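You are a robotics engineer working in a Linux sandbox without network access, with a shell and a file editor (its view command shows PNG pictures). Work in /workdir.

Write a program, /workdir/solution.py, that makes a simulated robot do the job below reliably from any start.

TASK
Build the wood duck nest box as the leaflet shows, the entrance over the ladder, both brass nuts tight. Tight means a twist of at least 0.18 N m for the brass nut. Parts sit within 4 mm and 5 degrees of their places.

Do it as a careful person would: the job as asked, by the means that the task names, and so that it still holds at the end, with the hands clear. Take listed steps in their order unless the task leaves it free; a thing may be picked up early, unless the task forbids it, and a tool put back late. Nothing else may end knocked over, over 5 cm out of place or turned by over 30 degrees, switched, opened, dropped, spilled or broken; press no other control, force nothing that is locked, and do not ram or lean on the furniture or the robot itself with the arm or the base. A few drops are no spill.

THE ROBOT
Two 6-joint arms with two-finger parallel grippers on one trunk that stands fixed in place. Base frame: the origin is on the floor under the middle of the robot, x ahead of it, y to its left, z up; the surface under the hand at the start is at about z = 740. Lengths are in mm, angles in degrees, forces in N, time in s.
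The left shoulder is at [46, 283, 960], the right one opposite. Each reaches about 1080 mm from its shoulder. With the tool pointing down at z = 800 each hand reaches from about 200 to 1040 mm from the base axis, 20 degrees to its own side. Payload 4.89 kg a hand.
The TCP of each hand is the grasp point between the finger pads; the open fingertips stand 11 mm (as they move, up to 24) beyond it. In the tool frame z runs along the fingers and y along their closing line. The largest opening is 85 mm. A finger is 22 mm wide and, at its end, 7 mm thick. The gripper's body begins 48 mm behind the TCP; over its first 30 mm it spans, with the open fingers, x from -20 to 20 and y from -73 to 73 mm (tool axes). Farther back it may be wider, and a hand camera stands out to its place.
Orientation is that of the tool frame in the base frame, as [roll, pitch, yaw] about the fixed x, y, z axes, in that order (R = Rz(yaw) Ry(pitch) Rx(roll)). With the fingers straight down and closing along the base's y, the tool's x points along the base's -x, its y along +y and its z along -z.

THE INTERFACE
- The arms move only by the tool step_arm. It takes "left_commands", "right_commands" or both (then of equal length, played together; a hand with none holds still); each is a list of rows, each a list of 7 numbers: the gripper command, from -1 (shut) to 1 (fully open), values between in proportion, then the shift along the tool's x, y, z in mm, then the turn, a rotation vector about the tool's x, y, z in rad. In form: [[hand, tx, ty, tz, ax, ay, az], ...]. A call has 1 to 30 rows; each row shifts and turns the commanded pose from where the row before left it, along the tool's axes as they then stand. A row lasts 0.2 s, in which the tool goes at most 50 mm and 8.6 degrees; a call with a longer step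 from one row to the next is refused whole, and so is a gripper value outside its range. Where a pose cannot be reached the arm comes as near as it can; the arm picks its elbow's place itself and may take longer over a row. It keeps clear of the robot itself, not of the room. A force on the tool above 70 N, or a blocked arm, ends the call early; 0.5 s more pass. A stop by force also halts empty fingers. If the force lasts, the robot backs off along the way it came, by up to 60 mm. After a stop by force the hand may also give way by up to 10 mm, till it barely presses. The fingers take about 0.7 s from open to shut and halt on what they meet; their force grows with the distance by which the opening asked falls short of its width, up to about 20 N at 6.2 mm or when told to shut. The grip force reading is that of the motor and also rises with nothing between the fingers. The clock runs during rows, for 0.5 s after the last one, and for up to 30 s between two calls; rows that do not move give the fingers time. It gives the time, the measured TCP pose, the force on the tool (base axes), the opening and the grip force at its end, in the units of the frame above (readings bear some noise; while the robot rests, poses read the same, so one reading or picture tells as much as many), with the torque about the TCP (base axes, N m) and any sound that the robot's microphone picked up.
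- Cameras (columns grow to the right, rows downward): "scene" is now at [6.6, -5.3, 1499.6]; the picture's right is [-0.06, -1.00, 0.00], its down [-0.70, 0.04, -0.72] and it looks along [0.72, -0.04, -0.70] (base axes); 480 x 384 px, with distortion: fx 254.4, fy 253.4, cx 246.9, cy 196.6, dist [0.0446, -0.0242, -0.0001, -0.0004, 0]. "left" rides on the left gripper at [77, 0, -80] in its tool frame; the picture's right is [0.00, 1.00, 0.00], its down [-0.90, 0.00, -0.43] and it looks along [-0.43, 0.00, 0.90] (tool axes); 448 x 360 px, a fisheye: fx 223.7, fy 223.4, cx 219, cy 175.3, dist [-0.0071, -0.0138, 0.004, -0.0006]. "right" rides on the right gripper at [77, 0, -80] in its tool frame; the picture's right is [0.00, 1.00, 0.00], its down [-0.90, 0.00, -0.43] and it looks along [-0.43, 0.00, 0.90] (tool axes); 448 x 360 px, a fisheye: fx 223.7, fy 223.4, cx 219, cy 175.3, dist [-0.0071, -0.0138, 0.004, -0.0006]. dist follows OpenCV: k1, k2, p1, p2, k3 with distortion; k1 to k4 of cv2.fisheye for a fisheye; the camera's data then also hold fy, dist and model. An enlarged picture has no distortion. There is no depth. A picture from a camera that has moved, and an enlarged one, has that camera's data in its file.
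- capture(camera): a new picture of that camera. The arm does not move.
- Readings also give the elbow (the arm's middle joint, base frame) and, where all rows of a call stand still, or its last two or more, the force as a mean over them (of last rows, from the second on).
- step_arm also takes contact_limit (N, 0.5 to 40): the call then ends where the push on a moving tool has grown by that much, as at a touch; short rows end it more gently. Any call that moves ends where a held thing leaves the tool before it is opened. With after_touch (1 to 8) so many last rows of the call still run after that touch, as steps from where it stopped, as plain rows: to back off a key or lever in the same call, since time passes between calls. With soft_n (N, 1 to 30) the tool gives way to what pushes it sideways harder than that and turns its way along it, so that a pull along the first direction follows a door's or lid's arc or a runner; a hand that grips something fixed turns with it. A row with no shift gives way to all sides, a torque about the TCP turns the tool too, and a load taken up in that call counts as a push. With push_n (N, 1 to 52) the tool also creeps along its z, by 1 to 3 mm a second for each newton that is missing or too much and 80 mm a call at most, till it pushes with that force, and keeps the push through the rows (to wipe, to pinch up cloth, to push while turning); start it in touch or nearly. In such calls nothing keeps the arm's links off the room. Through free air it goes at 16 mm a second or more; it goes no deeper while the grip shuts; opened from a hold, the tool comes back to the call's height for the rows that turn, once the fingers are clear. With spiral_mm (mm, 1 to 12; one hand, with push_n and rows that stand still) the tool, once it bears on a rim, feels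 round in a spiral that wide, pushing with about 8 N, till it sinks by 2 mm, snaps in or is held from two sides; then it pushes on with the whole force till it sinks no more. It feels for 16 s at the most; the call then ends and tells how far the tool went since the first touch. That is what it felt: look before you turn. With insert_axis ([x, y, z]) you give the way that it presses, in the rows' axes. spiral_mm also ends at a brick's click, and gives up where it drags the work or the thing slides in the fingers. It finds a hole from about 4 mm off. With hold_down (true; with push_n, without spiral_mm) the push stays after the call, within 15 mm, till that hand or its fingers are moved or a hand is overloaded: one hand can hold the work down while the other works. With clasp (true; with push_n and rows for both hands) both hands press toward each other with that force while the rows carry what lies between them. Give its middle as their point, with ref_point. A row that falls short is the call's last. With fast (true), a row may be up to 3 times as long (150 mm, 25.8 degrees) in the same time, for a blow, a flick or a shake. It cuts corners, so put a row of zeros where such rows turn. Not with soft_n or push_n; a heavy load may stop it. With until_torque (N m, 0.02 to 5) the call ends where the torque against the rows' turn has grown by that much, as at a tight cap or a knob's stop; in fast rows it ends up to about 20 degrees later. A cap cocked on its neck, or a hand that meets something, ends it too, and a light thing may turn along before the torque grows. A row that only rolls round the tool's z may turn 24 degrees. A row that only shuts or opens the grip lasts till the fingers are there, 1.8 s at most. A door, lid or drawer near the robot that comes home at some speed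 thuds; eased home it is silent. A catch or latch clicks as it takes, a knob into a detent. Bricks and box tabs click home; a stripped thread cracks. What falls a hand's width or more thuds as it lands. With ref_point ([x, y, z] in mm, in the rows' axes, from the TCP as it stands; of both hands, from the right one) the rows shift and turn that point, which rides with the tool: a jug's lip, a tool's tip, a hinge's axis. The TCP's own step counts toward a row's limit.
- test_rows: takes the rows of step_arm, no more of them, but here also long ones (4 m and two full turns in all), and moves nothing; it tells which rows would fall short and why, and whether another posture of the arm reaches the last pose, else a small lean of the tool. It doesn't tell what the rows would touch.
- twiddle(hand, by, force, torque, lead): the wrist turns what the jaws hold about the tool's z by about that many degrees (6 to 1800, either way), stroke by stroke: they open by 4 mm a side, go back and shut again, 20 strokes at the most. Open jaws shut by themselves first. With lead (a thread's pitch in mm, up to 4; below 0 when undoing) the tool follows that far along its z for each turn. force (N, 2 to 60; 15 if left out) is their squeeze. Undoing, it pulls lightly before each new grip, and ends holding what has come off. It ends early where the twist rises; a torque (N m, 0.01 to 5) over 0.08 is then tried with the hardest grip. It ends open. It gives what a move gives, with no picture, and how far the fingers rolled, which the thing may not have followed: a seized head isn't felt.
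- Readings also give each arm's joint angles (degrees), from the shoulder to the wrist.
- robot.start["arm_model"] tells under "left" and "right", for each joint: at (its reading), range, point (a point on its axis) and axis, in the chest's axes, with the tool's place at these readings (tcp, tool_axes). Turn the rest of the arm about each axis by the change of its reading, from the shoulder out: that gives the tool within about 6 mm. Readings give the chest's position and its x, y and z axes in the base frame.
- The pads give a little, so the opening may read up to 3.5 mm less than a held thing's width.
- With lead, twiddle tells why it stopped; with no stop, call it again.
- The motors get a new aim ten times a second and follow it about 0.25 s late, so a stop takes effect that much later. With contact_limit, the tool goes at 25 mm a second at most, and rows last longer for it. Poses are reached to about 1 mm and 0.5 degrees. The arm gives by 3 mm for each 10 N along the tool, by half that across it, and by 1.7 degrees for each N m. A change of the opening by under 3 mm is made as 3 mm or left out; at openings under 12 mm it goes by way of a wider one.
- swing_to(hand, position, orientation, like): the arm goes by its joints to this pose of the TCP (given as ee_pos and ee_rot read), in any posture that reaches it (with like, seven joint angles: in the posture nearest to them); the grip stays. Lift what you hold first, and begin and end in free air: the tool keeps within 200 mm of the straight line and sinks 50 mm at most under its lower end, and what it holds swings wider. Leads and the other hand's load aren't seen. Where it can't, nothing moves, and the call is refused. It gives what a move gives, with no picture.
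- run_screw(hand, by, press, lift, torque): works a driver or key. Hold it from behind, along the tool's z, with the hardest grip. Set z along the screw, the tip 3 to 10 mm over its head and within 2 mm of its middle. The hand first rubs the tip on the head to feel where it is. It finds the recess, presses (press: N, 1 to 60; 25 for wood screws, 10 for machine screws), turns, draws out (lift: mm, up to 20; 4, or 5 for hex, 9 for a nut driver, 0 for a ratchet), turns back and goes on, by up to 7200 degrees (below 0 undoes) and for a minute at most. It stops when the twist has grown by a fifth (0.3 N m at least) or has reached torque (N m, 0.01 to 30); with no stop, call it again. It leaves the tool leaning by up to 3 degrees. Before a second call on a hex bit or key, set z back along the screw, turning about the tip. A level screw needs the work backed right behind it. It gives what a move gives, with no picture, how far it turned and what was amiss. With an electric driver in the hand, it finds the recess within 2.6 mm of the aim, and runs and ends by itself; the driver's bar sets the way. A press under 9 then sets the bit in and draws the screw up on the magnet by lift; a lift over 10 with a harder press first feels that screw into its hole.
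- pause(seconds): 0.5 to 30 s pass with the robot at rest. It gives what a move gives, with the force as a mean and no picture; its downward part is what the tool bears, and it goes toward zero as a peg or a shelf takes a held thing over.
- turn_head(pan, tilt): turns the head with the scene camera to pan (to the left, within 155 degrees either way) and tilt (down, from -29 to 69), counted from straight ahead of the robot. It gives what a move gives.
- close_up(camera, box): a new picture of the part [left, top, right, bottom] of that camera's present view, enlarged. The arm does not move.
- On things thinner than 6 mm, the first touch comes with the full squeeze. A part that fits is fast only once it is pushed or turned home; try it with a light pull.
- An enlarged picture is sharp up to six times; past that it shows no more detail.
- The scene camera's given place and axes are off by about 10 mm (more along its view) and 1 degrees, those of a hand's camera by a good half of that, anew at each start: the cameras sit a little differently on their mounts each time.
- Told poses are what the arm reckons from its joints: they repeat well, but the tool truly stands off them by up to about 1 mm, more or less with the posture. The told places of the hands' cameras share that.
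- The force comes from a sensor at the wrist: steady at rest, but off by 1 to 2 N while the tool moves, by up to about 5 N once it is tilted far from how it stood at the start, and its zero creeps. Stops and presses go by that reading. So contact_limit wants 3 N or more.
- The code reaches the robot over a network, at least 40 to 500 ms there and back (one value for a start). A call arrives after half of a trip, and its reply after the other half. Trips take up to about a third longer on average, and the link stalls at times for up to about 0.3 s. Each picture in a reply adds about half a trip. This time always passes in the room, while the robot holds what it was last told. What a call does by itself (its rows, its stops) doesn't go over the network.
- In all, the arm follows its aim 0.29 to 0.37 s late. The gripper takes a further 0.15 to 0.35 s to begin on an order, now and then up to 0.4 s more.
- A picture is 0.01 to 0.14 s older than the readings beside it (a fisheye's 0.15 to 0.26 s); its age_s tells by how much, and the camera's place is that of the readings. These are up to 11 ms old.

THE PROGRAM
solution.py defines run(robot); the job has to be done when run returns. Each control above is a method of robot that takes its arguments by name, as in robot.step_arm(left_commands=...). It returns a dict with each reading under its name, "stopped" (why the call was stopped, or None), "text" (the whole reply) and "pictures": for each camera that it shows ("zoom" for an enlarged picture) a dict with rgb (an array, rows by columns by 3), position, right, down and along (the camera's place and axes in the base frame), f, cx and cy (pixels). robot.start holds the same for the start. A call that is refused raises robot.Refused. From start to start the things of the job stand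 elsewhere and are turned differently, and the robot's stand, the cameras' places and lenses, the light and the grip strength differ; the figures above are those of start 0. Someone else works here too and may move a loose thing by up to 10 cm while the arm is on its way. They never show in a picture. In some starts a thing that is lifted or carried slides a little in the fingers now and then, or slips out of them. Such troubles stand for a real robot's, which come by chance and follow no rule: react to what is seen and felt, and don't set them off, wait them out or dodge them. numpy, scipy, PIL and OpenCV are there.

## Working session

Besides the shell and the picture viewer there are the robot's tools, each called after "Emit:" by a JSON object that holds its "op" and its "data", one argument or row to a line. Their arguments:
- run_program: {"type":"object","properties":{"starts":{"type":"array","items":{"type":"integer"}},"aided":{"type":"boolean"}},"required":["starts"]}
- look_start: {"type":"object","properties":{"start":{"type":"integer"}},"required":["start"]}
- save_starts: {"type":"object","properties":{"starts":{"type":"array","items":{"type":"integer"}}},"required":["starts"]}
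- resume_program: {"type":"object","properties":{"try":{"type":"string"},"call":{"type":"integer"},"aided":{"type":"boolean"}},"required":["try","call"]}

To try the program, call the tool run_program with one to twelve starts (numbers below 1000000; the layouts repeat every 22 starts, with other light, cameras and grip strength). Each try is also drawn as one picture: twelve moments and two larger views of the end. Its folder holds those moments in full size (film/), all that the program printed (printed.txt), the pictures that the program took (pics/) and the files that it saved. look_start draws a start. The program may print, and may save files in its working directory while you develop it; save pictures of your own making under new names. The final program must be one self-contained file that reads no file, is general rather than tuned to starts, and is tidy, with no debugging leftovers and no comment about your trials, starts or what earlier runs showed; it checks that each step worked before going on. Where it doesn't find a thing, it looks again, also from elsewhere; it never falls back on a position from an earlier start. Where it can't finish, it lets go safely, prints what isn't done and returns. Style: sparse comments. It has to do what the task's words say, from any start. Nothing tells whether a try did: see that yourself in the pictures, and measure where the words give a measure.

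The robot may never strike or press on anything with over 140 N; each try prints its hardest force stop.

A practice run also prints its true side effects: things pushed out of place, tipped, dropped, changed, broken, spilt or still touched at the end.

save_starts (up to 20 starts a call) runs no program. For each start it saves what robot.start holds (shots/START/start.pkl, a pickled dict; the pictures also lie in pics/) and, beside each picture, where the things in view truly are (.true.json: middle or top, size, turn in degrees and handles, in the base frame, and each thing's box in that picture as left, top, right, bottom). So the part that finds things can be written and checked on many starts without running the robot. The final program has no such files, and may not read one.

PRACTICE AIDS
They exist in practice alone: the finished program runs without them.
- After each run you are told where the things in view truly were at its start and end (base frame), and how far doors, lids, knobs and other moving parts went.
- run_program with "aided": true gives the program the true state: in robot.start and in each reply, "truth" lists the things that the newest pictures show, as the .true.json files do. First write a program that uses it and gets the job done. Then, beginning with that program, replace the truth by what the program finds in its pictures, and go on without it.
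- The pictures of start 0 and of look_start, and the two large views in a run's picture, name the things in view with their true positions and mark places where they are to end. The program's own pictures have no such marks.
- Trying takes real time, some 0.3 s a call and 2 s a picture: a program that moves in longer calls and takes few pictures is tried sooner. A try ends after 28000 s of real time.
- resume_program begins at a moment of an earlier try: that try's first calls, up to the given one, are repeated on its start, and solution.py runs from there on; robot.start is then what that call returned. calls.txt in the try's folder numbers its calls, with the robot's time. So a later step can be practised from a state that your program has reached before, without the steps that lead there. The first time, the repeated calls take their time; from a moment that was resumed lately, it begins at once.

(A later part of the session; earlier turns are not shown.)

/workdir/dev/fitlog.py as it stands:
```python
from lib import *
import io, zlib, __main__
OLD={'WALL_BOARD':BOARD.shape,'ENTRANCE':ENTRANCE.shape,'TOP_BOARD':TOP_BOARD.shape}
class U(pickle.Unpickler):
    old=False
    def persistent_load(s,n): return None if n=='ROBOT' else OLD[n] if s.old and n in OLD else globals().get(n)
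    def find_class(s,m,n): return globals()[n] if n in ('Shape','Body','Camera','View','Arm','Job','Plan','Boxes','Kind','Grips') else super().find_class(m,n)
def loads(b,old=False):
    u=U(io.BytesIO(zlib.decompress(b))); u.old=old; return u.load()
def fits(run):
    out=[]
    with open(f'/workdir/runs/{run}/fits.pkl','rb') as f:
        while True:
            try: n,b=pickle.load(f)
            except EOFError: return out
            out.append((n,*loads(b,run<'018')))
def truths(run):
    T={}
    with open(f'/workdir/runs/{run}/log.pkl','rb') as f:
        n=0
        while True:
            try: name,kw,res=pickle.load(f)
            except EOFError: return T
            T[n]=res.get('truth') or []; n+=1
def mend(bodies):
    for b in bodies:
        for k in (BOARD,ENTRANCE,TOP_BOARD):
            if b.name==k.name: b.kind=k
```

Emit:
{"op": "run_program", "data": {
  "starts": [122,123,124,125,126,127,128,129],
  "aided": true
}}

```text
start 122: the program ran to its end; ended at 220 s after 86 calls; force stops 0; side effects: none; picture: runs/027_start122/film.png
truly, at the start (base frame, mm): nest box floor middle [875.0, 105.0, 777.0], turned -107.0 degrees; wall board middle [740.0, 347.0, 804.0], turned 0.0 degrees; wall board middle [740.0, -147.0, 804.0], turned 0.0 degrees; wall board middle [740.0, 391.0, 804.0], turned 0.0 degrees; wall board middle [740.0, -191.0, 804.0], turned 0.0 degrees; wall board middle [740.0, 435.0, 804.0], turned 0.0 degrees; wall board middle [740.0, -235.0, 804.0], turned 0.0 degrees; wall board middle [740.0, 479.0, 804.0], turned 0.0 degrees; wall board middle [740.0, -279.0, 804.0], turned 0.0 degrees; entrance board middle [740.0, 303.0, 804.0], turned 0.0 degrees; wall board middle [740.0, -103.0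, 804.0], turned 0.0 degrees; wall board middle [740.0, 523.0, 804.0], turned 0.0 degrees; wall board middle [740.0, -323.0, 804.0], turned 0.0 degrees; top board middle [740.0, 567.0, 795.0], turned 0.0 degrees; top board middle [740.0, -367.0, 795.0], turned 0.0 degrees; duckling ladder middle [636.0, 100.0, 749.0], turned 0.0 degrees
truly, at the end (base frame, mm): nest box floor middle [680.0, 65.0, 777.0], turned -180.0 degrees; wall board middle [740.0, 347.0, 804.0], turned 0.0 degrees; wall board middle [740.0, -147.0, 804.0], turned 0.0 degrees; wall board middle [740.0, 391.0, 804.0], turned 0.0 degrees; wall board middle [740.0, -191.0, 804.0], turned 0.0 degrees; wall board middle [740.0, 435.0, 804.0], turned 0.0 degrees; wall board middle [740.0, -235.0, 804.0], turned 0.0 degrees; wall board middle [740.0, 479.0, 804.0], turned 0.0 degrees; wall board middle [740.0, -279.0, 804.0], turned 0.0 degrees; entrance board middle [740.0, 303.0, 804.0], turned 0.0 degrees; wall board middle [740.0, -103.0, 804.0], turned 0.0 degrees; wall board middle [740.0, 523.0, 804.0], turned 0.0 degrees; wall board middle [740.0, -323.0, 804.0], turned 0.0 degrees; top board middle [740.0, 567.0, 795.0], turned 0.0 degrees; top board middle [740.0, -367.0, 795.0], turned 0.0 degrees; duckling ladder middle [679.0, 141.0, 859.0], turned -180.0 degrees
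 1 | roof half [966 438] 85 | batten [901 -454] 172 | ladder [636 99] -90 | leaflet [1080 300] -2 | nut [647 241] -0 | nut [643 -33] 0 [565 1345 -549 756]
  22 == 1 the ladder  t=54 real=72327
  25    fit nut [0.1 -0.5 0.0 -0.0 -0.0 0.0] 1.00/140
  28   took nut NUT_GRIPS right at [642.9 -33.5 740.0] 0 [-0.00 0.00 1.00] grip [0.0 3.1 27.4] [-0.00 -0.17 -0.98] off [0.2 -0.0 -0.4 -0.2 0.0 -0.3] gap 27.6
  32    step_arm right {'contact_limit': 4} [654.6 -488.6 774.4] F [0.2 0.3 1.1] gap 26.4 -> CONTACT | 
  35    fit nut [0.7 1.1 0.0 -0.0 0.0 0.0] 0.99/140
  35   set down at [654.7 -484.3 740.0] 180 [0.00 0.00 1.00]
  38    fit nut [-1.2 1.3 0.0 0.0 -0.0 -0.0] 1.00/140
  41   took nut NUT_GRIPS left at [645.7 242.6 740.0] -0 [-0.00 -0.00 1.00] grip [-0.0 -4.6 27.9] [0.00 0.26 -0.97] off [-0.9 0.0 -0.1 0.0 -0.3 -0.2] gap 27.9
  45    step_arm left {'contact_limit': 4} [654.7 655.8 768.1] F [0.1 0.3 0.9] gap 27.9 -> CONTACT | 
  48    fit nut [0.1 -1.1 0.0 0.0 -0.0 -0.0] 0.99/141
  48   set down at [654.7 651.7 740.0] 180 [0.00 0.00 1.00]
  50    fit ladder [-1.4 -0.1 -0.0 -0.0 -0.0 -0.0] 0.78/440
  53   took ladder LADDER_GRIPS left at [635.5 100.6 740.0] -90 [0.00 0.00 1.00] grip [-4.3 0.0 25.2] [-0.71 0.00 -0.71] off [0.3 0.0 -0.1 -0.1 0.3 0.3] gap 50.0
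  54   LETTING GO (test) of ladder row 19 of 24 [815.1 124.4 1096.2] 125
test drop: trying again
  63   SEEK ladder True spot [815 124 778] middle [785.6 55.2 836.2] -106 x [-0.27 -0.93 0.25] z [0.96 -0.25 0.09]
  66    fit ladder [1.7 0.4 0.7 -0.2 -0.3 0.1] 0.78/487
  69   took ladder RUNG_GRIPS right at [781.3 70.5 831.6] -106 [0.96 -0.25 0.08] grip [19.1 -27.1 9.0] [-0.77 0.64 -0.00] off [0.4 -0.0 0.2 -0.1 0.2 -0.4] gap 18.1
  71    fit ladder [0.0 0.0 -0.2 0.2 0.6 -0.2] 0.82/337
  71    fit floor [-1.6 -0.1 -0.0 -0.0 0.0 -0.2] 0.87/277
  73    step_arm right {'contact_limit': 6} [794.5 100.8 878.7] F [1.0 1.2 0.2] gap 18.1 -> CONTACT | 
  73   seat True [-0.0 0.2 0.4 0.1 -0.1 -0.1] box [874.5 103.7 740.0] 72.4
  76    fit ladder [-0.6 -0.2 -0.2 -0.0 -0.0 -0.1] 0.85/353
  76   installed ladder [0.1 0.2 0.0 0.0 0.0 0.1]
  76 == 2 bringing the floor within reach  t=193 real=72509
  79    fit floor [2.6 0.4 -0.0 -0.0 -0.0 0.1] 0.83/532
  82   took floor FLOOR_GRIPS left at [874.9 106.3 740.0] 73 [-0.00 -0.00 1.00] grip [-97.5 4.8 67.5] [-0.00 -0.26 -0.97] off [-0.0 -0.0 0.3 0.2 -0.1 0.0] gap 14.8
  86    fit floor [-0.1 0.1 -0.0 -0.0 0.0 -0.1] 0.75/553
  86 == 3 standing the ladder upright  t=220 real=72550

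start 123: the program ran to its end; ended at 234 s after 86 calls; force stops 0; side effects: none; picture: runs/027_start123/film.png
truly, at the start (base frame, mm): nest box floor middle [891.0, 46.0, 777.0], turned -108.0 degrees; wall board middle [740.0, 297.0, 804.0], turned 0.0 degrees; wall board middle [740.0, -197.0, 804.0], turned 0.0 degrees; wall board middle [740.0, 341.0, 804.0], turned 0.0 degrees; wall board middle [740.0, -241.0, 804.0], turned 0.0 degrees; wall board middle [740.0, 385.0, 804.0], turned 0.0 degrees; wall board middle [740.0, -285.0, 804.0], turned 0.0 degrees; wall board middle [740.0, 429.0, 804.0], turned 0.0 degrees; wall board middle [740.0, -329.0, 804.0], turned 0.0 degrees; entrance board middle [740.0, 253.0, 804.0], turned 0.0 degrees; wall board middle [740.0, -153.0, 804.0], turned 0.0 degrees; wall board middle [740.0, 473.0, 804.0], turned 0.0 degrees; wall board middle [740.0, -373.0, 804.0], turned 0.0 degrees; top board middle [740.0, 517.0, 795.0], turned 0.0 degrees; top board middle [740.0, -417.0, 795.0], turned 0.0 degrees; duckling ladder middle [668.0, 40.0, 749.0], turned -14.0 degrees
truly, at the end (base frame, mm): nest box floor middle [683.0, 32.0, 777.0], turned -179.0 degrees; wall board middle [740.0, 297.0, 804.0], turned 0.0 degrees; wall board middle [740.0, -197.0, 804.0], turned 0.0 degrees; wall board middle [740.0, 341.0, 804.0], turned 0.0 degrees; wall board middle [740.0, -241.0, 804.0], turned 0.0 degrees; wall board middle [740.0, 385.0, 804.0], turned 0.0 degrees; wall board middle [740.0, -285.0, 804.0], turned 0.0 degrees; wall board middle [740.0, 429.0, 804.0], turned 0.0 degrees; wall board middle [740.0, -329.0, 804.0], turned 0.0 degrees; entrance board middle [740.0, 253.0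, 804.0], turned 0.0 degrees; wall board middle [740.0, -153.0, 804.0], turned 0.0 degrees; wall board middle [740.0, 473.0, 804.0], turned 0.0 degrees; wall board middle [740.0, -373.0, 804.0], turned 0.0 degrees; top board middle [740.0, 517.0, 795.0], turned 0.0 degrees; top board middle [740.0, -417.0, 795.0], turned 0.0 degrees; duckling ladder middle [683.0, 107.0, 859.0], turned 1.0 degrees
 1 | nut [672 184] -0 | nut [680 -93] -0 [568 1348 -602 706]
  22 == 1 the ladder  t=47 real=72373
  24    fit nut [-0.4 0.4 0.0 0.0 0.0 -0.0] 0.99/141
  27   took nut NUT_GRIPS left at [672.0 184.3 740.0] -0 [0.00 -0.00 1.00] grip [-0.0 -4.6 27.9] [0.00 0.26 -0.97] off [0.2 -0.0 0.3 -0.0 -0.0 -0.4] gap 27.3
  31    step_arm left {'contact_limit': 4} [658.3 607.5 767.5] F [0.3 -1.1 1.0] gap 27.3 -> CONTACT | 
  34    fit nut [-0.7 0.9 0.0 0.0 0.0 0.0] 1.00/141
  34   set down at [657.6 601.8 740.0] 180 [0.00 0.00 1.00]
  37    fit nut [0.6 0.2 0.0 -0.0 0.0 -0.0] 0.99/141
  40   took nut NUT_GRIPS right at [680.1 -92.6 740.0] -0 [-0.00 0.00 1.00] grip [0.0 4.6 27.9] [-0.00 -0.26 -0.97] off [-0.3 -0.0 0.1 0.1 0.2 0.2] gap 26.7
  44    step_arm right {'contact_limit': 4} [650.1 -554.7 767.9] F [-0.5 -1.1 1.5] gap 26.7 -> CONTACT | 
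  47    fit nut [-0.4 -0.3 0.0 -0.0 -0.0 -0.0] 0.98/141
  47   set down at [649.6 -550.2 740.0] 180 [0.00 0.00 1.00]
  50    fit ladder [-0.5 0.4 0.0 0.0 -0.0 -0.0] 0.77/438
  53   took ladder LADDER_GRIPS left at [668.0 40.0 740.0] -104 [0.00 0.00 1.00] grip [-4.3 0.0 25.2] [-0.71 0.00 -0.71] off [-0.2 0.0 -0.6 0.0 0.0 0.1] gap 50.0
  54   LETTING GO (test) of ladder row 7 of 23 [705.9 38.3 812.3] -90
test drop: trying again
  63   SEEK ladder True spot [706 38 760] middle [694.3 16.7 749.0] -76 x [0.24 -0.97 -0.00] z [-0.00 -0.00 1.00]
  66    fit ladder [-0.8 1.2 0.0 -0.0 0.0 -0.1] 0.64/444
  69   took ladder LADDER_GRIPS right at [691.4 33.3 740.0] -76 [-0.00 -0.00 1.00] grip [-22.4 0.0 26.3] [-0.50 0.00 -0.87] off [0.0 -0.0 -0.1 -0.1 -0.2 0.1] gap 50.0
  71    fit ladder [-1.2 0.8 1.5 -0.4 0.4 0.2] 0.78/314
  71    fit floor [0.9 1.2 0.0 0.0 0.0 0.0] 0.85/428
  73    step_arm right {'contact_limit': 6} [800.9 74.6 860.3] F [3.8 -0.6 1.3] gap 50.0 -> CONTACT | 
  74    step_arm right {'push_n': 8, 'spiral_mm': 4} [800.7 75.3 835.8] F [4.0 -1.6 8.8] gap 50.0 -> None | 
  74   seat True [0.0 1.6 -0.5 2.2 -0.9 -0.3] box [889.7 46.9 740.0] 72.2
  77    fit ladder [0.0 -0.5 0.2 0.0 -0.1 0.2] 0.81/318
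  77   installed ladder [3.7 -0.3 0.0 0.0 0.0 2.2]
  77 == 2 bringing the floor within reach  t=212 real=72593
  79    fit floor [2.0 0.2 0.0 0.0 0.0 1.1] 0.75/646
  82   took floor FLOOR_GRIPS right at [890.1 48.8 740.0] 73 [0.00 0.00 1.00] grip [-97.5 4.8 67.5] [-0.00 -0.26 -0.97] off [-0.0 0.0 -0.5 0.3 -0.1 -0.1] gap 14.9
  86    fit floor [-0.4 0.2 -0.0 -0.0 0.0 -0.2] 0.69/702
  86 == 3 standing the ladder upright  t=234 real=72621

start 124: the program ran to its end; ended at 206 s after 93 calls; force stops 0; side effects: none; picture: runs/027_start124/film.png
truly, at the start (base frame, mm): nest box floor middle [991.0, -16.0, 777.0], turned 169.0 degrees; wall board middle [740.0, 247.0, 804.0], turned 0.0 degrees; wall board middle [740.0, -247.0, 804.0], turned 0.0 degrees; wall board middle [740.0, 291.0, 804.0], turned 0.0 degrees; wall board middle [740.0, -291.0, 804.0], turned 0.0 degrees; wall board middle [740.0, 335.0, 804.0], turned 0.0 degrees; wall board middle [740.0, -335.0, 804.0], turned 0.0 degrees; wall board middle [740.0, 379.0, 804.0], turned 0.0 degrees; wall board middle [740.0, -379.0, 804.0], turned 0.0 degrees; entrance board middle [740.0, 203.0, 804.0], turned 0.0 degrees; wall board middle [740.0, -203.0, 804.0], turned 0.0 degrees; wall board middle [740.0, 423.0, 804.0], turned 0.0 degrees; wall board middle [740.0, -423.0, 804.0], turned 0.0 degrees; top board middle [740.0, 467.0, 795.0], turned 0.0 degrees; top board middle [740.0, -467.0, 795.0], turned 0.0 degrees; duckling ladder middle [700.0, 24.0, 749.0], turned -10.0 degrees
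truly, at the end (base frame, mm): nest box floor middle [682.0, 0.0, 777.0], turned 180.0 degrees; wall board middle [740.0, 247.0, 804.0], turned 0.0 degrees; wall board middle [740.0, -247.0, 804.0], turned 0.0 degrees; wall board middle [740.0, 291.0, 804.0], turned 0.0 degrees; wall board middle [740.0, -291.0, 804.0], turned 0.0 degrees; wall board middle [740.0, 335.0, 804.0], turned 0.0 degrees; wall board middle [740.0, -335.0, 804.0], turned 0.0 degrees; wall board middle [740.0, 379.0, 804.0], turned 0.0 degrees; wall board middle [740.0, -379.0, 804.0], turned 0.0 degrees; entrance board middle [740.0, 203.0, 804.0], turned 0.0 degrees; wall board middle [740.0, -203.0, 804.0], turned 0.0 degrees; wall board middle [740.0, 423.0, 804.0], turned 0.0 degrees; wall board middle [740.0, -423.0, 804.0], turned 0.0 degrees; top board middle [740.0, 467.0, 795.0], turned 0.0 degrees; top board middle [740.0, -467.0, 795.0], turned 0.0 degrees; duckling ladder middle [683.0, 75.0, 859.0], turned 0.0 degrees
04 -1.00] off [0.3 0.0 -0.1 0.0 0.0 0.2] gap 28.0
  30    step_arm left {'contact_limit': 4} [632.6 554.2 767.0] F [0.0 -0.3 1.6] gap 28.0 -> CONTACT | 
  33    fit nut [-1.1 0.1 0.0 0.0 -0.0 -0.0] 0.99/141
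  33   set down at [633.6 552.0 740.0] -90 [0.00 0.00 1.00]
  36    fit nut [-0.9 -0.5 0.0 -0.0 -0.0 -0.0] 0.99/141
  39   took nut NUT_GRIPS right at [687.2 -141.8 740.0] -0 [-0.00 0.00 1.00] grip [0.0 6.1 28.2] [-0.00 -0.34 -0.94] off [-0.3 0.0 0.0 -0.1 0.0 -0.0] gap 26.4
  43    step_arm right {'contact_limit': 4} [617.8 -613.9 768.0] F [0.1 -1.3 0.4] gap 26.4 -> CONTACT | 
  46    fit nut [0.6 -0.5 0.0 -0.0 -0.0 -0.0] 0.99/141
  46   set down at [617.6 -608.0 740.0] 180 [0.00 0.00 1.00]
  48    fit floor [-1.1 -0.9 -0.0 -0.0 0.0 0.0] 0.84/473
  51   took floor FLOOR_GRIPS right at [990.6 -16.0 740.0] -11 [-0.00 0.00 1.00] grip [-97.5 -9.2 67.7] [0.00 0.50 -0.87] off [-1.0 -0.0 -0.8 0.0 -0.0 0.0] gap 14.8
  55    fit floor [-1.6 -0.3 -0.0 -0.0 0.0 0.1] 0.80/491
  58    fit ladder [0.1 -0.7 0.0 0.0 -0.0 0.3] 0.80/473
  61   took ladder LADDER_GRIPS left at [699.4 23.4 740.0] -99 [-0.00 0.00 1.00] grip [10.7 0.0 25.2] [-0.71 0.00 -0.71] off [0.4 -0.0 -0.7 0.2 0.0 -0.4] gap 50.0
  62   LETTING GO (test) of ladder row 11 of 20 [733.3 40.9 984.6] -79
  63    SOUND ['heard: thud']
test drop: trying again
  71   SEEK ladder True spot [733 41 760] middle [720.7 -25.5 749.0] -92 x [-0.04 -1.00 0.00] z [0.00 0.00 1.00]
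  73    fit ladder [0.8 0.1 0.0 0.0 0.0 0.0] 0.82/441
  76   took ladder LADDER_GRIPS left at [721.4 -10.3 740.0] -92 [-0.00 0.00 1.00] grip [-5.3 0.0 25.8] [-0.64 0.00 -0.77] off [-0.2 -0.0 -0.1 0.1 0.1 0.1] gap 50.0
  78    fit ladder [-1.0 -0.3 -1.7 -0.2 2.2 0.3] 0.73/303
  78    fit ladder [0.4 -0.0 -0.4 -0.3 -0.6 0.2] 0.88/295
  78    fit floor [1.8 0.9 0.0 -0.0 0.0 0.2] 0.77/538
  80    step_arm left {'contact_limit': 6} [942.3 62.4 854.1] F [0.6 -0.4 2.9] gap 50.0 -> CONTACT | 
  80   seat True [0.0 0.9 -0.2 0.3 0.0 0.1] box [941.3 -29.8 740.0] -0.1
  83    fit ladder [1.0 -0.2 -0.2 0.0 0.0 0.1] 0.76/335
  83   installed ladder [1.2 -0.4 0.0 0.0 0.0 0.4]
  83 == 2 bringing the floor within reach  t=183 real=72557
  86    fit floor [-1.4 -0.8 -0.0 0.0 0.0 -0.3] 0.77/316
  89   took floor FLOOR_GRIPS right at [940.0 -30.7 740.0] -0 [0.00 0.00 1.00] grip [-97.5 -4.8 67.5] [0.00 0.26 -0.97] off [0.3 0.0 0.0 -0.1 -0.2 0.1] gap 14.8
  93    fit floor [-1.0 -0.3 -0.0 0.0 0.0 -0.2] 0.84/291
  93 == 3 standing the ladder upright  t=206 real=72585

start 125: the program ran to its end; ended at 257 s after 94 calls; force stops 0; side effects: none; picture: runs/027_start125/film.png
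truly, at the start (base frame, mm): nest box floor middle [916.0, 7.0, 777.0], turned 13.0 degrees; wall board middle [740.0, 247.0, 804.0], turned 0.0 degrees; wall board middle [740.0, -247.0, 804.0], turned 0.0 degrees; wall board middle [740.0, 291.0, 804.0], turned 0.0 degrees; wall board middle [740.0, -291.0, 804.0], turned 0.0 degrees; wall board middle [740.0, 335.0, 804.0], turned 0.0 degrees; wall board middle [740.0, -335.0, 804.0], turned 0.0 degrees; wall board middle [740.0, 379.0, 804.0], turned 0.0 degrees; wall board middle [740.0, -379.0, 804.0], turned 0.0 degrees; entrance board middle [740.0, 203.0, 804.0], turned 0.0 degrees; wall board middle [740.0, -203.0, 804.0], turned 0.0 degrees; wall board middle [740.0, 423.0, 804.0], turned 0.0 degrees; wall board middle [740.0, -423.0, 804.0], turned 0.0 degrees; top board middle [740.0, 467.0, 795.0], turned 0.0 degrees; top board middle [740.0, -467.0, 795.0], turned 0.0 degrees; duckling ladder middle [702.0, -8.0, 749.0], turned 1.0 degrees
truly, at the end (base frame, mm): nest box floor middle [683.0, 1.0, 777.0], turned 180.0 degrees; wall board middle [740.0, 247.0, 804.0], turned 0.0 degrees; wall board middle [740.0, -247.0, 804.0], turned 0.0 degrees; wall board middle [740.0, 291.0, 804.0], turned 0.0 degrees; wall board middle [740.0, -291.0, 804.0], turned 0.0 degrees; wall board middle [740.0, 335.0, 804.0], turned 0.0 degrees; wall board middle [740.0, -335.0, 804.0], turned 0.0 degrees; wall board middle [740.0, 379.0, 804.0], turned 0.0 degrees; wall board middle [740.0, -379.0, 804.0], turned 0.0 degrees; entrance board middle [740.0, 203.0, 804.0], turned 0.0 degrees; wall board middle [740.0, -203.0, 804.0], turned 0.0 degrees; wall board middle [740.0, 423.0, 804.0], turned 0.0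 degrees; wall board middle [740.0, -423.0, 804.0], turned 0.0 degrees; top board middle [740.0, 467.0, 795.0], turned 0.0 degrees; top board middle [740.0, -467.0, 795.0], turned 0.0 degrees; duckling ladder middle [684.0, 75.0, 859.0], turned 180.0 degrees
] [-0.02 0.08 -1.00] off [-0.2 -0.0 -0.5 -0.1 0.0 -0.2] gap 27.9
  31    step_arm left {'contact_limit': 4} [633.0 553.6 767.1] F [1.0 0.0 0.2] gap 27.9 -> CONTACT | 
  34    fit nut [0.2 -0.9 0.0 0.0 0.0 0.0] 0.99/141
  34   set down at [633.9 551.9 740.0] 180 [0.00 0.00 1.00]
  37    fit nut [-0.4 -1.2 0.0 -0.0 0.0 0.0] 0.99/141
  40   took nut NUT_GRIPS right at [650.5 -159.3 740.0] -0 [0.00 0.00 1.00] grip [0.0 6.1 28.2] [-0.00 -0.34 -0.94] off [-0.0 0.0 -0.4 0.2 0.4 -0.0] gap 26.7
  44    step_arm right {'contact_limit': 4} [833.7 -615.2 768.5] F [-0.1 0.4 1.0] gap 26.7 -> CONTACT | 
  47    fit nut [-0.2 1.9 0.0 -0.0 0.0 0.0] 0.98/141
  47   set down at [833.9 -608.1 740.0] 180 [0.00 0.00 1.00]
  50    fit ladder [-0.3 -0.0 0.0 -0.0 -0.0 -0.1] 0.78/431
  53   took ladder LADDER_GRIPS left at [702.1 -8.2 740.0] -89 [-0.00 0.00 1.00] grip [-5.3 0.0 25.8] [-0.64 0.00 -0.77] off [0.1 -0.0 0.2 0.1 -0.1 0.2] gap 50.1
  54    step_arm left {} [713.8 6.7 836.6] F [-3.6 -0.7 0.3] gap 6.0 -> stopped in row 5 (left hand): the held thing left the tool; the commanded pose is now the measured one | 
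the ladder slipped out of the left hand: trying again
  61   SEEK ladder True spot [703 -8 760] middle [701.1 -21.3 748.0] -88 x [0.03 -1.00 0.01] z [-0.25 -0.00 0.97]
  64    fit ladder [1.2 1.4 -0.5 -0.4 -0.0 -0.1] 0.55/671
the ladder is not where it was: trying again
  70   SEEK ladder True spot [703 -5 760] middle [702.5 -22.9 749.0] -88 x [0.03 -1.00 0.00] z [-0.00 0.00 1.00]
  73    fit ladder [-0.2 -0.1 -0.0 0.0 -0.0 0.2] 0.88/433
  76   took ladder LADDER_GRIPS left at [701.9 -6.7 740.0] -88 [-0.00 0.00 1.00] grip [-5.3 0.0 25.8] [-0.64 0.00 -0.77] off [0.5 -0.0 0.2 0.2 0.0 -0.3] gap 50.1
  78    fit ladder [0.5 0.1 0.1 -0.1 -0.6 0.0] 0.79/335
  78    fit floor [0.0 -1.6 -0.0 -0.0 -0.0 -0.0] 0.85/336
  80    step_arm left {'contact_limit': 6} [929.7 -49.6 854.1] F [3.4 0.8 2.2] gap 50.1 -> CONTACT | 
  80   seat True [0.0 0.1 -0.8 -0.0 -0.0 0.0] box [916.0 7.9 740.0] -166.5
  83    fit ladder [0.6 -0.1 -0.0 0.1 -0.0 0.0] 0.93/325
  83   installed ladder [0.1 0.9 0.0 0.0 0.0 0.0]
  83 == 2 bringing the floor within reach  t=222 real=72607
  86    fit floor [0.1 1.7 0.0 0.0 0.0 -0.2] 0.85/379
  89   took floor FLOOR_GRIPS right at [916.3 6.2 740.0] -167 [-0.00 -0.00 1.00] grip [97.5 -4.8 67.5] [0.00 0.26 -0.97] off [0.1 -0.0 0.1 -0.0 0.1 -0.1] gap 14.7
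  94    fit floor [0.7 -0.7 0.0 -0.0 0.0 -0.3] 0.91/308
  94 == 3 standing the ladder upright  t=257 real=72648

start 126: the program ran to its end; ended at 270 s after 97 calls; force stops 0; side effects: none; picture: runs/027_start126/film.png
truly, at the start (base frame, mm): nest box floor middle [982.0, 118.0, 777.0], turned -85.0 degrees; wall board middle [740.0, 397.0, 804.0], turned 0.0 degrees; wall board middle [740.0, -97.0, 804.0], turned 0.0 degrees; wall board middle [740.0, 441.0, 804.0], turned 0.0 degrees; wall board middle [740.0, -141.0, 804.0], turned 0.0 degrees; wall board middle [740.0, 485.0, 804.0], turned 0.0 degrees; wall board middle [740.0, -185.0, 804.0], turned 0.0 degrees; wall board middle [740.0, 529.0, 804.0], turned 0.0 degrees; wall board middle [740.0, -229.0, 804.0], turned 0.0 degrees; entrance board middle [740.0, 353.0, 804.0], turned 0.0 degrees; wall board middle [740.0, -53.0, 804.0], turned 0.0 degrees; wall board middle [740.0, 573.0, 804.0], turned 0.0 degrees; wall board middle [740.0, -273.0, 804.0], turned 0.0 degrees; top board middle [740.0, 617.0, 795.0], turned 0.0 degrees; top board middle [740.0, -317.0, 795.0], turned 0.0 degrees; duckling ladder middle [685.0, 222.0, 749.0], turned -5.0 degrees
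truly, at the end (base frame, mm): nest box floor middle [680.0, 116.0, 777.0], turned 180.0 degrees; wall board middle [740.0, 397.0, 804.0], turned 0.0 degrees; wall board middle [740.0, -97.0, 804.0], turned 0.0 degrees; wall board middle [740.0, 441.0, 804.0], turned 0.0 degrees; wall board middle [740.0, -141.0, 804.0], turned 0.0 degrees; wall board middle [740.0, 485.0, 804.0], turned 0.0 degrees; wall board middle [740.0, -185.0, 804.0], turned 0.0 degrees; wall board middle [740.0, 529.0, 804.0], turned 0.0 degrees; wall board middle [740.0, -229.0, 804.0], turned 0.0 degrees; entrance board middle [740.0, 353.0, 804.0], turned 0.0 degrees; wall board middle [740.0, -53.0, 804.0], turned 0.0 degrees; wall board middle [740.0, 573.0, 804.0], turned 0.0 degrees; wall board middle [740.0, -273.0, 804.0], turned 0.0 degrees; top board middle [740.0, 617.0, 795.0], turned 0.0 degrees; top board middle [740.0, -317.0, 795.0], turned 0.0 degrees; duckling ladder middle [680.0, 196.0, 859.0], turned 180.0 degrees
1    fit floor [0.1 0.3 0.0 -0.0 -0.0 -0.1] 0.17/421
  73    step_arm left {'contact_limit': 6} [895.8 112.5 864.8] F [-2.0 0.5 1.8] gap 50.0 -> CONTACT | 
  74    step_arm left {'push_n': 8, 'spiral_mm': 6} [901.2 110.4 863.3] F [-2.5 0.9 7.8] gap 50.0 -> None | 
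  74   seat False [26.9 -1.9 -5.0 1.9 -0.7 -0.2] box [984.3 120.0 740.0] 95.0
  76    fit ladder [-0.1 -0.1 -0.8 -0.2 -1.1 0.2] 0.65/268
  76    fit ladder [0.7 0.3 -0.4 -0.1 0.4 0.0] 0.72/290
  76    fit ladder [1.0 -0.2 -1.1 0.0 -1.0 0.2] 0.73/264
  76    fit floor [0.6 0.1 0.0 0.0 -0.0 -0.0] 0.60/526
  76    fit floor [-1.0 -0.3 -0.0 0.0 0.0 0.5] 0.30/259
  76    fit floor [0.6 0.1 0.0 0.0 0.0 -0.1] 0.29/539
  76    fit floor [0.5 1.7 -0.0 -0.0 0.0 0.0] 0.16/415
  76    fit floor [0.8 0.1 0.0 0.0 -0.0 -0.4] 0.26/303
  76    fit floor [0.6 0.1 0.0 0.0 -0.0 -0.0] 0.60/526
  76    fit floor [1.6 -0.1 0.0 -0.0 -0.0 -0.2] 0.37/384
  76    fit floor [-0.1 -0.4 0.0 0.0 -0.0 -0.5] 0.29/225
  76    fit floor [-0.3 -0.0 0.0 0.0 -0.0 -0.1] 0.29/542
  76    fit floor [-0.0 0.5 -0.0 -0.0 0.0 -0.3] 0.28/403
  78    step_arm left {'contact_limit': 6} [895.6 113.4 863.8] F [-0.9 0.3 1.7] gap 50.0 -> CONTACT | 
  79    step_arm left {'push_n': 8, 'spiral_mm': 8} [896.8 107.4 862.1] F [-2.1 0.7 7.8] gap 50.0 -> None | 
  79   seat False [26.3 -5.0 0.1 2.2 -0.8 -0.1] box [984.2 120.6 740.0] 95.0
  81    fit ladder [-0.4 -0.5 -0.7 0.1 1.9 0.1] 0.60/236
  81    fit ladder [0.6 0.3 0.1 -0.4 -1.6 0.3] 0.68/281
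  81    fit ladder [-0.2 -0.1 -0.9 0.1 0.6 -0.1] 0.65/238
  81    fit floor [1.5 -0.6 0.0 0.0 -0.0 -0.3] 0.65/536
  83    step_arm left {'contact_limit': 6} [885.5 114.1 858.8] F [-2.0 0.5 0.1] gap 50.0 -> CONTACT | 
  84    step_arm left {'push_n': 8, 'spiral_mm': 10} [886.6 113.2 835.8] F [-2.1 0.7 4.1] gap 50.0 -> stopped in row 4 (left hand): it sank and bears again, or is held from two sides; the commanded pose is now the measured one | 
  84   seat True [0.0 -1.5 -0.7 -0.7 -0.6 -0.6] box [984.7 122.2 740.0] 94.7
  87    fit ladder [1.2 -0.2 0.3 -0.0 -0.0 0.0] 0.65/287
  87   installed ladder [-2.5 -0.4 0.0 0.0 0.0 -0.7]
  87 == 2 bringing the floor within reach  t=247 real=72609
  89    fit floor [-0.6 1.0 0.0 -0.0 0.0 -0.4] 0.56/616
  92   took floor FLOOR_GRIPS left at [983.7 121.5 740.0] 94 [0.00 -0.00 1.00] grip [97.5 4.8 67.5] [-0.00 -0.26 -0.97] off [0.2 -0.0 0.4 0.3 -0.0 -0.1] gap 15.1
  97    fit floor [-0.5 0.5 -0.0 0.0 -0.0 -0.0] 0.53/669
  97 == 3 standing the ladder upright  t=270 real=72638

start 127: the program ran to its end; ended at 397 s after 139 calls; force stops 0; side effects: none; picture: runs/027_start127/film.png
truly, at the start (base frame, mm): nest box floor middle [861.0, 89.0, 777.0], turned -178.0 degrees; wall board middle [740.0, 297.0, 804.0], turned 0.0 degrees; wall board middle [740.0, -197.0, 804.0], turned 0.0 degrees; wall board middle [740.0, 341.0, 804.0], turned 0.0 degrees; wall board middle [740.0, -241.0, 804.0], turned 0.0 degrees; wall board middle [740.0, 385.0, 804.0], turned 0.0 degrees; wall board middle [740.0, -285.0, 804.0], turned 0.0 degrees; wall board middle [740.0, 429.0, 804.0], turned 0.0 degrees; wall board middle [740.0, -329.0, 804.0], turned 0.0 degrees; entrance board middle [740.0, 253.0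, 804.0], turned 0.0 degrees; wall board middle [740.0, -153.0, 804.0], turned 0.0 degrees; wall board middle [740.0, 473.0, 804.0], turned 0.0 degrees; wall board middle [740.0, -373.0, 804.0], turned 0.0 degrees; top board middle [740.0, 517.0, 795.0], turned 0.0 degrees; top board middle [740.0, -417.0, 795.0], turned 0.0 degrees; duckling ladder middle [662.0, 16.0, 749.0], turned -1.0 degrees
truly, at the end (base frame, mm): nest box floor middle [900.0, 80.0, 777.0], turned 180.0 degrees; wall board middle [740.0, 297.0, 804.0], turned 0.0 degrees; wall board middle [740.0, -197.0, 804.0], turned 0.0 degrees; wall board middle [740.0, 341.0, 804.0], turned 0.0 degrees; wall board middle [740.0, -241.0, 804.0], turned 0.0 degrees; wall board middle [740.0, 385.0, 804.0], turned 0.0 degrees; wall board middle [740.0, -285.0, 804.0], turned 0.0 degrees; wall board middle [740.0, 429.0, 804.0], turned 0.0 degrees; wall board middle [740.0, -329.0, 804.0], turned 0.0 degrees; entrance board middle [738.0, 254.0, 804.0], turned 0.0 degrees; wall board middle [740.0, -153.0, 804.0], turned 0.0 degrees; wall board middle [740.0, 473.0, 804.0], turned 0.0 degrees; wall board middle [740.0, -373.0, 804.0], turned 0.0 degrees; top board middle [740.0, 517.0, 795.0], turned 0.0 degrees; top board middle [740.0, -417.0, 795.0], turned 0.0 degrees; duckling ladder middle [851.0, 156.0, 805.0], turned -16.0 degrees
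------------------------------------------------------------------------------------------------------------------------------------------------------------------------------------------------------------------------------------------------------------------------------------------------------------------------------------------------------------------------------------------------------------------------------------------------------------------------------------------------------------------------------------------------------------------------------------------------------------------------------------------------------------------------------------------------------------------------------------------------------------------------------------------------------------------------------------------------------------------------------------------------------------------------------------------------------------------------------------------------------------------------------------------------------------------------------------------------------------------------------------------------------------------------------------------------------------------------------------------------------------------------------------------------------------------------------------------------------------------------------------------------------------------------------------------------------------------------------------------------------------------------------------------------------------------------------------------------------------------------------------------------------------------------------------------------------------------------------------------------------------------------------------------------------------------------------------------------------------------------------------------------------------------------------------------------------------------------------------------------------------------------------------------------------------------------------------------------------------------------------------------------------------------------------------------------------------------------------------------------------------------------------------------------------------------------------------------------------------------------------------------------------------------------------------------------------------------------------------------------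--------------------------------------------------------------
 139 FAILED the ladder was not found

start 128: the program ran to its end; ended at 318 s after 118 calls; force stops 0; side effects: none; picture: runs/027_start128/film.png
truly, at the start (base frame, mm): nest box floor middle [859.0, -59.0, 777.0], turned 9.0 degrees; wall board middle [740.0, 197.0, 804.0], turned 0.0 degrees; wall board middle [740.0, -297.0, 804.0], turned 0.0 degrees; wall board middle [740.0, 241.0, 804.0], turned 0.0 degrees; wall board middle [740.0, -341.0, 804.0], turned 0.0 degrees; wall board middle [740.0, 285.0, 804.0], turned 0.0 degrees; wall board middle [740.0, -385.0, 804.0], turned 0.0 degrees; wall board middle [740.0, 329.0, 804.0], turned 0.0 degrees; wall board middle [740.0, -429.0, 804.0], turned 0.0 degrees; entrance board middle [740.0, 153.0, 804.0], turned 0.0 degrees; wall board middle [740.0, -253.0, 804.0], turned 0.0 degrees; wall board middle [740.0, 373.0, 804.0], turned 0.0 degrees; wall board middle [740.0, -473.0, 804.0], turned 0.0 degrees; top board middle [740.0, 417.0, 795.0], turned 0.0 degrees; top board middle [740.0, -517.0, 795.0], turned 0.0 degrees; duckling ladder middle [636.0, -41.0, 749.0], turned 0.0 degrees
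truly, at the end (base frame, mm): nest box floor middle [683.0, -51.0, 777.0], turned -180.0 degrees; wall board middle [740.0, 197.0, 804.0], turned 0.0 degrees; wall board middle [740.0, -297.0, 804.0], turned 0.0 degrees; wall board middle [740.0, 241.0, 804.0], turned 0.0 degrees; wall board middle [740.0, -341.0, 804.0], turned 0.0 degrees; wall board middle [740.0, 285.0, 804.0], turned 0.0 degrees; wall board middle [740.0, -385.0, 804.0], turned 0.0 degrees; wall board middle [740.0, 329.0, 804.0], turned 0.0 degrees; wall board middle [740.0, -429.0, 804.0], turned 0.0 degrees; entrance board middle [740.0, 153.0, 804.0], turned 0.0 degrees; wall board middle [740.0, -253.0, 804.0], turned 0.0 degrees; wall board middle [740.0, 373.0, 804.0], turned 0.0 degrees; wall board middle [740.0, -473.0, 804.0], turned 0.0 degrees; top board middle [740.0, 417.0, 795.0], turned 0.0 degrees; top board middle [740.0, -517.0, 795.0], turned 0.0 degrees; duckling ladder middle [683.0, 24.0, 859.0], turned 0.0 degrees
8 501.4 740.0] 180 [0.00 0.00 1.00]
  69    fit ladder [-0.8 0.3 0.0 -0.0 -0.0 -0.2] 0.81/533
  72   took ladder LADDER_GRIPS right at [635.6 -41.5 740.0] -90 [0.00 0.00 1.00] grip [10.7 0.0 25.2] [-0.71 0.00 -0.71] off [-0.5 0.0 0.0 0.1 -0.2 -0.0] gap 50.0
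  73   LETTING GO (test) of ladder row 3 of 29 [635.3 -41.5 794.6] -90
  74    SOUND ['heard: thud']
test drop: trying again
  82   SEEK ladder True spot [635 -41 760] middle [634.8 -100.9 748.4] -91 x [-0.01 -1.00 0.00] z [-0.10 0.00 1.00]
  84    fit ladder [0.2 -0.6 1.0 -0.0 -0.1 0.1] 0.74/513
  87   took ladder LADDER_GRIPS right at [635.1 -85.2 740.3] -91 [-0.10 0.01 1.00] grip [-5.3 0.0 25.8] [-0.64 0.00 -0.77] off [0.1 -0.0 -0.8 -0.1 -0.1 0.0] gap 51.1
  89    fit ladder [-1.7 -0.3 0.1 -0.0 2.4 0.1] 0.73/312
  89    fit ladder [-0.5 -0.3 0.6 -0.0 1.0 0.1] 0.77/313
  89    fit floor [0.2 0.6 -0.0 -0.0 -0.0 -0.1] 0.84/469
  91    step_arm right {'contact_limit': 6} [899.5 -173.6 877.7] F [0.1 -0.7 0.7] gap 50.8 -> CONTACT | 
  92    step_arm right {'push_n': 8, 'spiral_mm': 4} [903.3 -173.2 875.0] F [-0.2 -1.4 7.2] gap 50.0 -> None | 
  92   seat False [22.5 -2.7 -0.8 3.0 -0.7 -0.1] box [899.5 -80.6 740.0] 180.0
  94    fit ladder [-2.2 -0.5 -1.6 -0.1 0.9 0.3] 0.80/312
  94    fit floor [0.1 -0.0 -0.0 -0.0 -0.0 -0.0] 0.84/458
  96    step_arm right {'contact_limit': 6} [899.3 -173.5 874.9] F [0.0 -0.7 1.6] gap 50.0 -> CONTACT | 
  97    step_arm right {'push_n': 8, 'spiral_mm': 6} [897.8 -177.3 852.4] F [-0.3 -0.9 5.7] gap 50.0 -> stopped in row 4 (right hand): it sank and bears again, or is held from two sides; the commanded pose is now the measured one | 
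  97   seat True [0.0 0.7 3.2 -0.5 -0.2 0.8] box [899.5 -80.6 740.0] 179.9
 100    fit ladder [0.8 -1.0 -0.4 -0.0 -0.1 -0.3] 0.68/340
 100   installed ladder [-0.8 2.8 0.0 0.0 0.0 -0.5]
 100 == 2 bringing the floor within reach  t=274 real=72626
 102    fit floor [-0.2 -0.8 -0.0 -0.0 -0.0 -0.1] 0.75/741
 105   took floor FLOOR_GRIPS right at [899.7 -79.8 740.0] 180 [0.00 -0.00 1.00] grip [97.5 24.8 67.5] [-0.00 -0.26 -0.97] off [0.1 0.0 -0.2 0.2 -0.0 -0.2] gap 14.8
 109    fit floor [-0.4 -1.8 -0.0 -0.0 -0.0 0.6] 0.75/822
 111    fit floor [0.2 -0.4 0.0 0.0 -0.0 -0.1] 0.85/513
 114   took floor FLOOR_GRIPS right at [896.9 -56.9 740.0] 79 [0.00 -0.00 1.00] grip [-97.5 4.8 67.5] [-0.00 -0.26 -0.97] off [0.6 0.0 -0.2 0.0 0.4 0.1] gap 15.2
 118    fit floor [-0.2 0.1 0.0 0.0 0.0 -0.2] 0.75/549
 118 == 3 standing the ladder upright  t=318 real=72681

start 129: the program ran to its end; ended at 226 s after 97 calls; force stops 0; side effects: none; picture: runs/027_start129/film.png
truly, at the start (base frame, mm): nest box floor middle [856.0, 11.0, 777.0], turned -95.0 degrees; wall board middle [740.0, 247.0, 804.0], turned 0.0 degrees; wall board middle [740.0, -247.0, 804.0], turned 0.0 degrees; wall board middle [740.0, 291.0, 804.0], turned 0.0 degrees; wall board middle [740.0, -291.0, 804.0], turned 0.0 degrees; wall board middle [740.0, 335.0, 804.0], turned 0.0 degrees; wall board middle [740.0, -335.0, 804.0], turned 0.0 degrees; wall board middle [740.0, 379.0, 804.0], turned 0.0 degrees; wall board middle [740.0, -379.0, 804.0], turned 0.0 degrees; entrance board middle [740.0, 203.0, 804.0], turned 0.0 degrees; wall board middle [740.0, -203.0, 804.0], turned 0.0 degrees; wall board middle [740.0, 423.0, 804.0], turned 0.0 degrees; wall board middle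 [740.0, -423.0, 804.0], turned 0.0 degrees; top board middle [740.0, 467.0, 795.0], turned 0.0 degrees; top board middle [740.0, -467.0, 795.0], turned 0.0 degrees; duckling ladder middle [665.0, 17.0, 749.0], turned -9.0 degrees
truly, at the end (base frame, mm): nest box floor middle [684.0, 1.0, 777.0], turned -180.0 degrees; wall board middle [740.0, 247.0, 804.0], turned 0.0 degrees; wall board middle [740.0, -247.0, 804.0], turned 0.0 degrees; wall board middle [740.0, 291.0, 804.0], turned 0.0 degrees; wall board middle [740.0, -291.0, 804.0], turned 0.0 degrees; wall board middle [740.0, 335.0, 804.0], turned 0.0 degrees; wall board middle [740.0, -335.0, 804.0], turned 0.0 degrees; wall board middle [740.0, 379.0, 804.0], turned 0.0 degrees; wall board middle [740.0, -379.0, 804.0], turned 0.0 degrees; entrance board middle [740.0, 203.0, 804.0], turned 0.0 degrees; wall board middle [740.0, -203.0, 804.0], turned 0.0 degrees; wall board middle [740.0, 423.0, 804.0], turned 0.0 degrees; wall board middle [740.0, -423.0, 804.0], turned 0.0 degrees; top board middle [740.0, 467.0, 795.0], turned 0.0 degrees; top board middle [740.0, -467.0, 795.0], turned 0.0 degrees; duckling ladder middle [684.0, 75.0, 859.0], turned 0.0 degrees
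_GRIPS left at [614.3 162.1 740.0] -0 [-0.00 -0.00 1.00] grip [-0.0 -7.6 28.3] [0.00 0.42 -0.91] off [0.5 0.0 -0.1 -0.2 0.1 0.2] gap 28.1
  31    step_arm left {'contact_limit': 4} [633.6 560.3 767.8] F [0.3 0.1 0.8] gap 27.6 -> CONTACT | 
  34    fit nut [-1.0 -0.4 0.0 0.0 -0.0 -0.0] 0.99/142
  34   set down at [633.7 552.8 740.0] 180 [0.00 0.00 1.00]
  37    fit nut [-1.5 -1.5 0.0 0.0 -0.0 -0.0] 0.72/67
  40   took nut NUT_GRIPS right at [792.8 -161.4 740.0] -0 [-0.00 -0.00 1.00] grip [0.0 8.9 28.2] [-0.00 -0.50 -0.87] off [-0.7 0.0 -0.4 -0.1 -0.3 -0.3] gap 28.1
  44    step_arm right {'contact_limit': 4} [657.9 -591.6 768.8] F [0.2 0.8 1.3] gap 27.6 -> CONTACT | 
  47    fit nut [0.0 -1.3 0.0 -0.0 -0.0 -0.0] 0.99/142
  47   set down at [657.7 -583.2 740.0] 180 [0.00 0.00 1.00]
  50    fit ladder [-0.3 1.5 0.0 0.0 0.0 0.0] 0.85/506
  53   took ladder LADDER_GRIPS left at [666.1 17.1 740.0] -99 [-0.00 -0.00 1.00] grip [10.7 0.0 25.2] [-0.71 0.00 -0.71] off [-0.2 -0.0 -0.1 -0.2 0.2 -0.0] gap 49.9
  54   LETTING GO (test) of ladder row 5 of 21 [687.5 35.4 834.2] -92
test drop: trying again
  63   SEEK ladder True spot [687 35 760] middle [695.3 24.9 749.0] -88 x [0.03 -1.00 0.00] z [0.00 0.00 1.00]
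  66    fit floor [-1.4 0.3 0.0 0.0 -0.0 -0.3] 0.83/431
  69   took floor FLOOR_GRIPS right at [856.2 10.3 740.0] 85 [0.00 -0.00 1.00] grip [-97.5 0.0 65.5] [0.00 0.00 -1.00] off [-0.3 0.0 -0.4 0.0 -0.0 -0.2] gap 14.9
  73    fit floor [-0.3 -0.6 0.0 0.0 -0.0 -0.0] 0.92/434
  76    fit ladder [0.1 0.5 0.0 0.0 0.0 0.1] 0.78/514
  79   took ladder LADDER_GRIPS left at [695.3 40.7 740.0] -88 [0.00 0.00 1.00] grip [10.7 0.0 25.2] [-0.71 0.00 -0.71] off [-0.1 -0.0 -0.5 -0.2 -0.1 -0.0] gap 49.9
  81    fit ladder [-1.9 0.5 0.2 -0.4 0.9 0.1] 0.87/348
  81    fit floor [2.6 -1.8 0.0 0.0 -0.0 0.1] 0.79/578
  83    step_arm left {'contact_limit': 6} [806.4 1.9 869.8] F [0.9 1.3 1.9] gap 49.9 -> CONTACT | 
  83   seat True [-0.0 0.2 -0.0 -0.2 -0.1 0.1] box [899.4 2.3 740.0] 90.1
  86    fit ladder [0.7 -0.4 -0.5 -0.0 -0.0 -0.1] 0.80/365
  86   installed ladder [-0.5 -0.5 0.0 0.0 0.0 -0.2]
  86 == 2 bringing the floor within reach  t=199 real=72519
  89    fit floor [-2.6 1.2 0.0 0.0 -0.0 -0.2] 0.84/562
  92   took floor FLOOR_GRIPS right at [898.2 -0.3 740.0] 90 [0.00 -0.00 1.00] grip [-97.5 4.8 67.5] [-0.00 -0.26 -0.97] off [0.6 -0.0 -0.6 0.1 0.3 -0.1] gap 15.1
  97    fit floor [-1.1 -0.1 0.0 0.0 -0.0 -0.1] 0.75/579
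  97 == 3 standing the ladder upright  t=226 real=72558
```

```bash
cd /workdir; grep -v "^PADD" runs/027_start127/printed.txt | sed -n '/took ladder/,$p' | cut -c1-200; echo; grep -v "fit floor .* 0\.[123]" runs/027_start126/printed.txt | sed -n '/took ladder/,/seat False/p' | cut -c1-200
```

```text
  72   took ladder LADDER_GRIPS left at [690.3 75.2 740.0] -94 [-0.00 0.00 1.00] grip [10.7 0.0 25.2] [-0.71 0.00 -0.71] off [-0.4 0.0 0.1 0.1 -0.1 -0.1] gap 49.9
  73   LETTING GO (test) of ladder row 20 of 21 [900.8 154.6 909.4] -140
test drop: trying again
  82   SEEK ladder False spot [901 155 778] middle [688.5 61.7 749.0] -94 x [-0.06 -1.00 -0.00] z [-0.00 -0.00 1.00]
  88   SEEK ladder False spot [901 155 778] middle [688.5 61.7 749.0] -94 x [-0.06 -1.00 -0.00] z [-0.00 -0.00 1.00]
  91    step_arm left {} [893.7 318.6 943.6] F [0.0 1.9 -1.2] gap 11.3 -> stopped in row 11 (left hand): the held thing left the tool; the commanded pose is now the measured one | 
  93   SEEK ladder False spot [999 222 760] middle [688.5 61.7 749.0] -94 x [-0.06 -1.00 -0.00] z [-0.00 -0.00 1.00]
  99   SEEK ladder False spot [719 222 760] middle [688.5 61.7 749.0] -94 x [-0.06 -1.00 -0.00] z [-0.00 -0.00 1.00]
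 106   SEEK ladder False spot [999 -115 771] middle [688.5 61.7 749.0] -94 x [-0.06 -1.00 -0.00] z [-0.00 -0.00 1.00]
 112   SEEK ladder False spot [719 -115 760] middle [688.5 61.7 749.0] -94 x [-0.06 -1.00 -0.00] z [-0.00 -0.00 1.00]
 119   SEEK ladder False spot [999 559 760] middle [688.5 61.7 749.0] -94 x [-0.06 -1.00 -0.00] z [-0.00 -0.00 1.00]
 125   SEEK ladder False spot [719 559 760] middle [688.5 61.7 749.0] -94 x [-0.06 -1.00 -0.00] z [-0.00 -0.00 1.00]
 132   SEEK ladder False spot [999 -452 760] middle [688.5 61.7 749.0] -94 x [-0.06 -1.00 -0.00] z [-0.00 -0.00 1.00]
 138   SEEK ladder False spot [719 -452 760] middle [688.5 61.7 749.0] -94 x [-0.06 -1.00 -0.00] z [-0.00 -0.00 1.00]
 139 FAILED the ladder was not found

  49   took ladder LADDER_GRIPS left at [685.1 223.7 740.0] -95 [0.00 0.00 1.00] grip [10.7 0.0 25.2] [-0.71 0.00 -0.71] off [-0.2 -0.0 -0.9 -0.0 0.0 0.2] gap 50.0
  50   LETTING GO (test) of ladder row 8 of 22 [713.5 205.4 905.7] -80
test drop: trying again
  59   SEEK ladder True spot [713 205 760] middle [799.1 230.5 761.7] -67 x [0.40 -0.92 0.01] z [-0.23 -0.09 0.97]
  61    fit ladder [1.7 0.8 -1.2 0.0 -0.3 0.2] 0.68/443
  64   took ladder LADDER_GRIPS left at [796.4 244.8 751.9] -67 [-0.23 -0.09 0.97] grip [-19.3 0.0 25.2] [-0.71 0.00 -0.71] off [-0.6 0.0 -0.3 -0.2 -0.1 -0.3] gap 50.3
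  66    fit ladder [-1.9 -0.1 -0.6 -0.0 2.5 0.0] 0.65/270
  66    fit ladder [0.6 -0.3 -1.1 0.1 0.5 0.0] 0.79/274
  66    fit floor [0.6 -1.2 0.0 0.0 -0.0 0.0] 0.59/554
  66    fit floor [0.6 -1.2 0.0 0.0 -0.0 0.0] 0.59/554
  66    fit floor [1.6 -0.6 0.0 -0.0 -0.0 -0.0] 0.40/412
  68    step_arm left {'contact_limit': 6} [895.1 111.8 865.2] F [-1.7 0.5 1.6] gap 50.3 -> CONTACT | 
  69    step_arm left {'push_n': 8, 'spiral_mm': 4} [898.6 114.2 863.9] F [-2.6 0.6 7.9] gap 50.0 -> None | 
  69   seat False [27.0 1.3 -3.7 -0.5 -0.7 -0.4] box [984.2 119.8 740.0] 95.1
```

```bash
cd /workdir/dev; cat y7.py; ls ../runs/027_start127/
```

```text
DEBUG=True
from fitlog import *
ims=[]
for a in sys.argv[1:]:
    run,n=a.split(':')
    views,body,others,area,spot=loads(open(f'../runs/{run}/seek{n}.bin','rb').read())
    row=[cv2.resize(v.rgb[...,::-1],(448,392)) for v in views]; row+=[row[0]*0]*(3-len(row))
    ims.append(np.hstack(row))
cv2.imwrite('v/a.png',np.vstack(ims))
calls.txt
check0.bin
check1.bin
film
film.png
fits.pkl
log.pkl
pics
printed.txt
seek106.bin
seek112.bin
seek119.bin
seek125.bin
seek132.bin
seek138.bin
seek57.bin
seek82.bin
seek88.bin
seek93.bin
seek99.bin
solution.py
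```

```bash
cd /workdir/dev; python y7.py 027_start127:93 027_start127:99 027_start127:106
```

```text
(no output)
```

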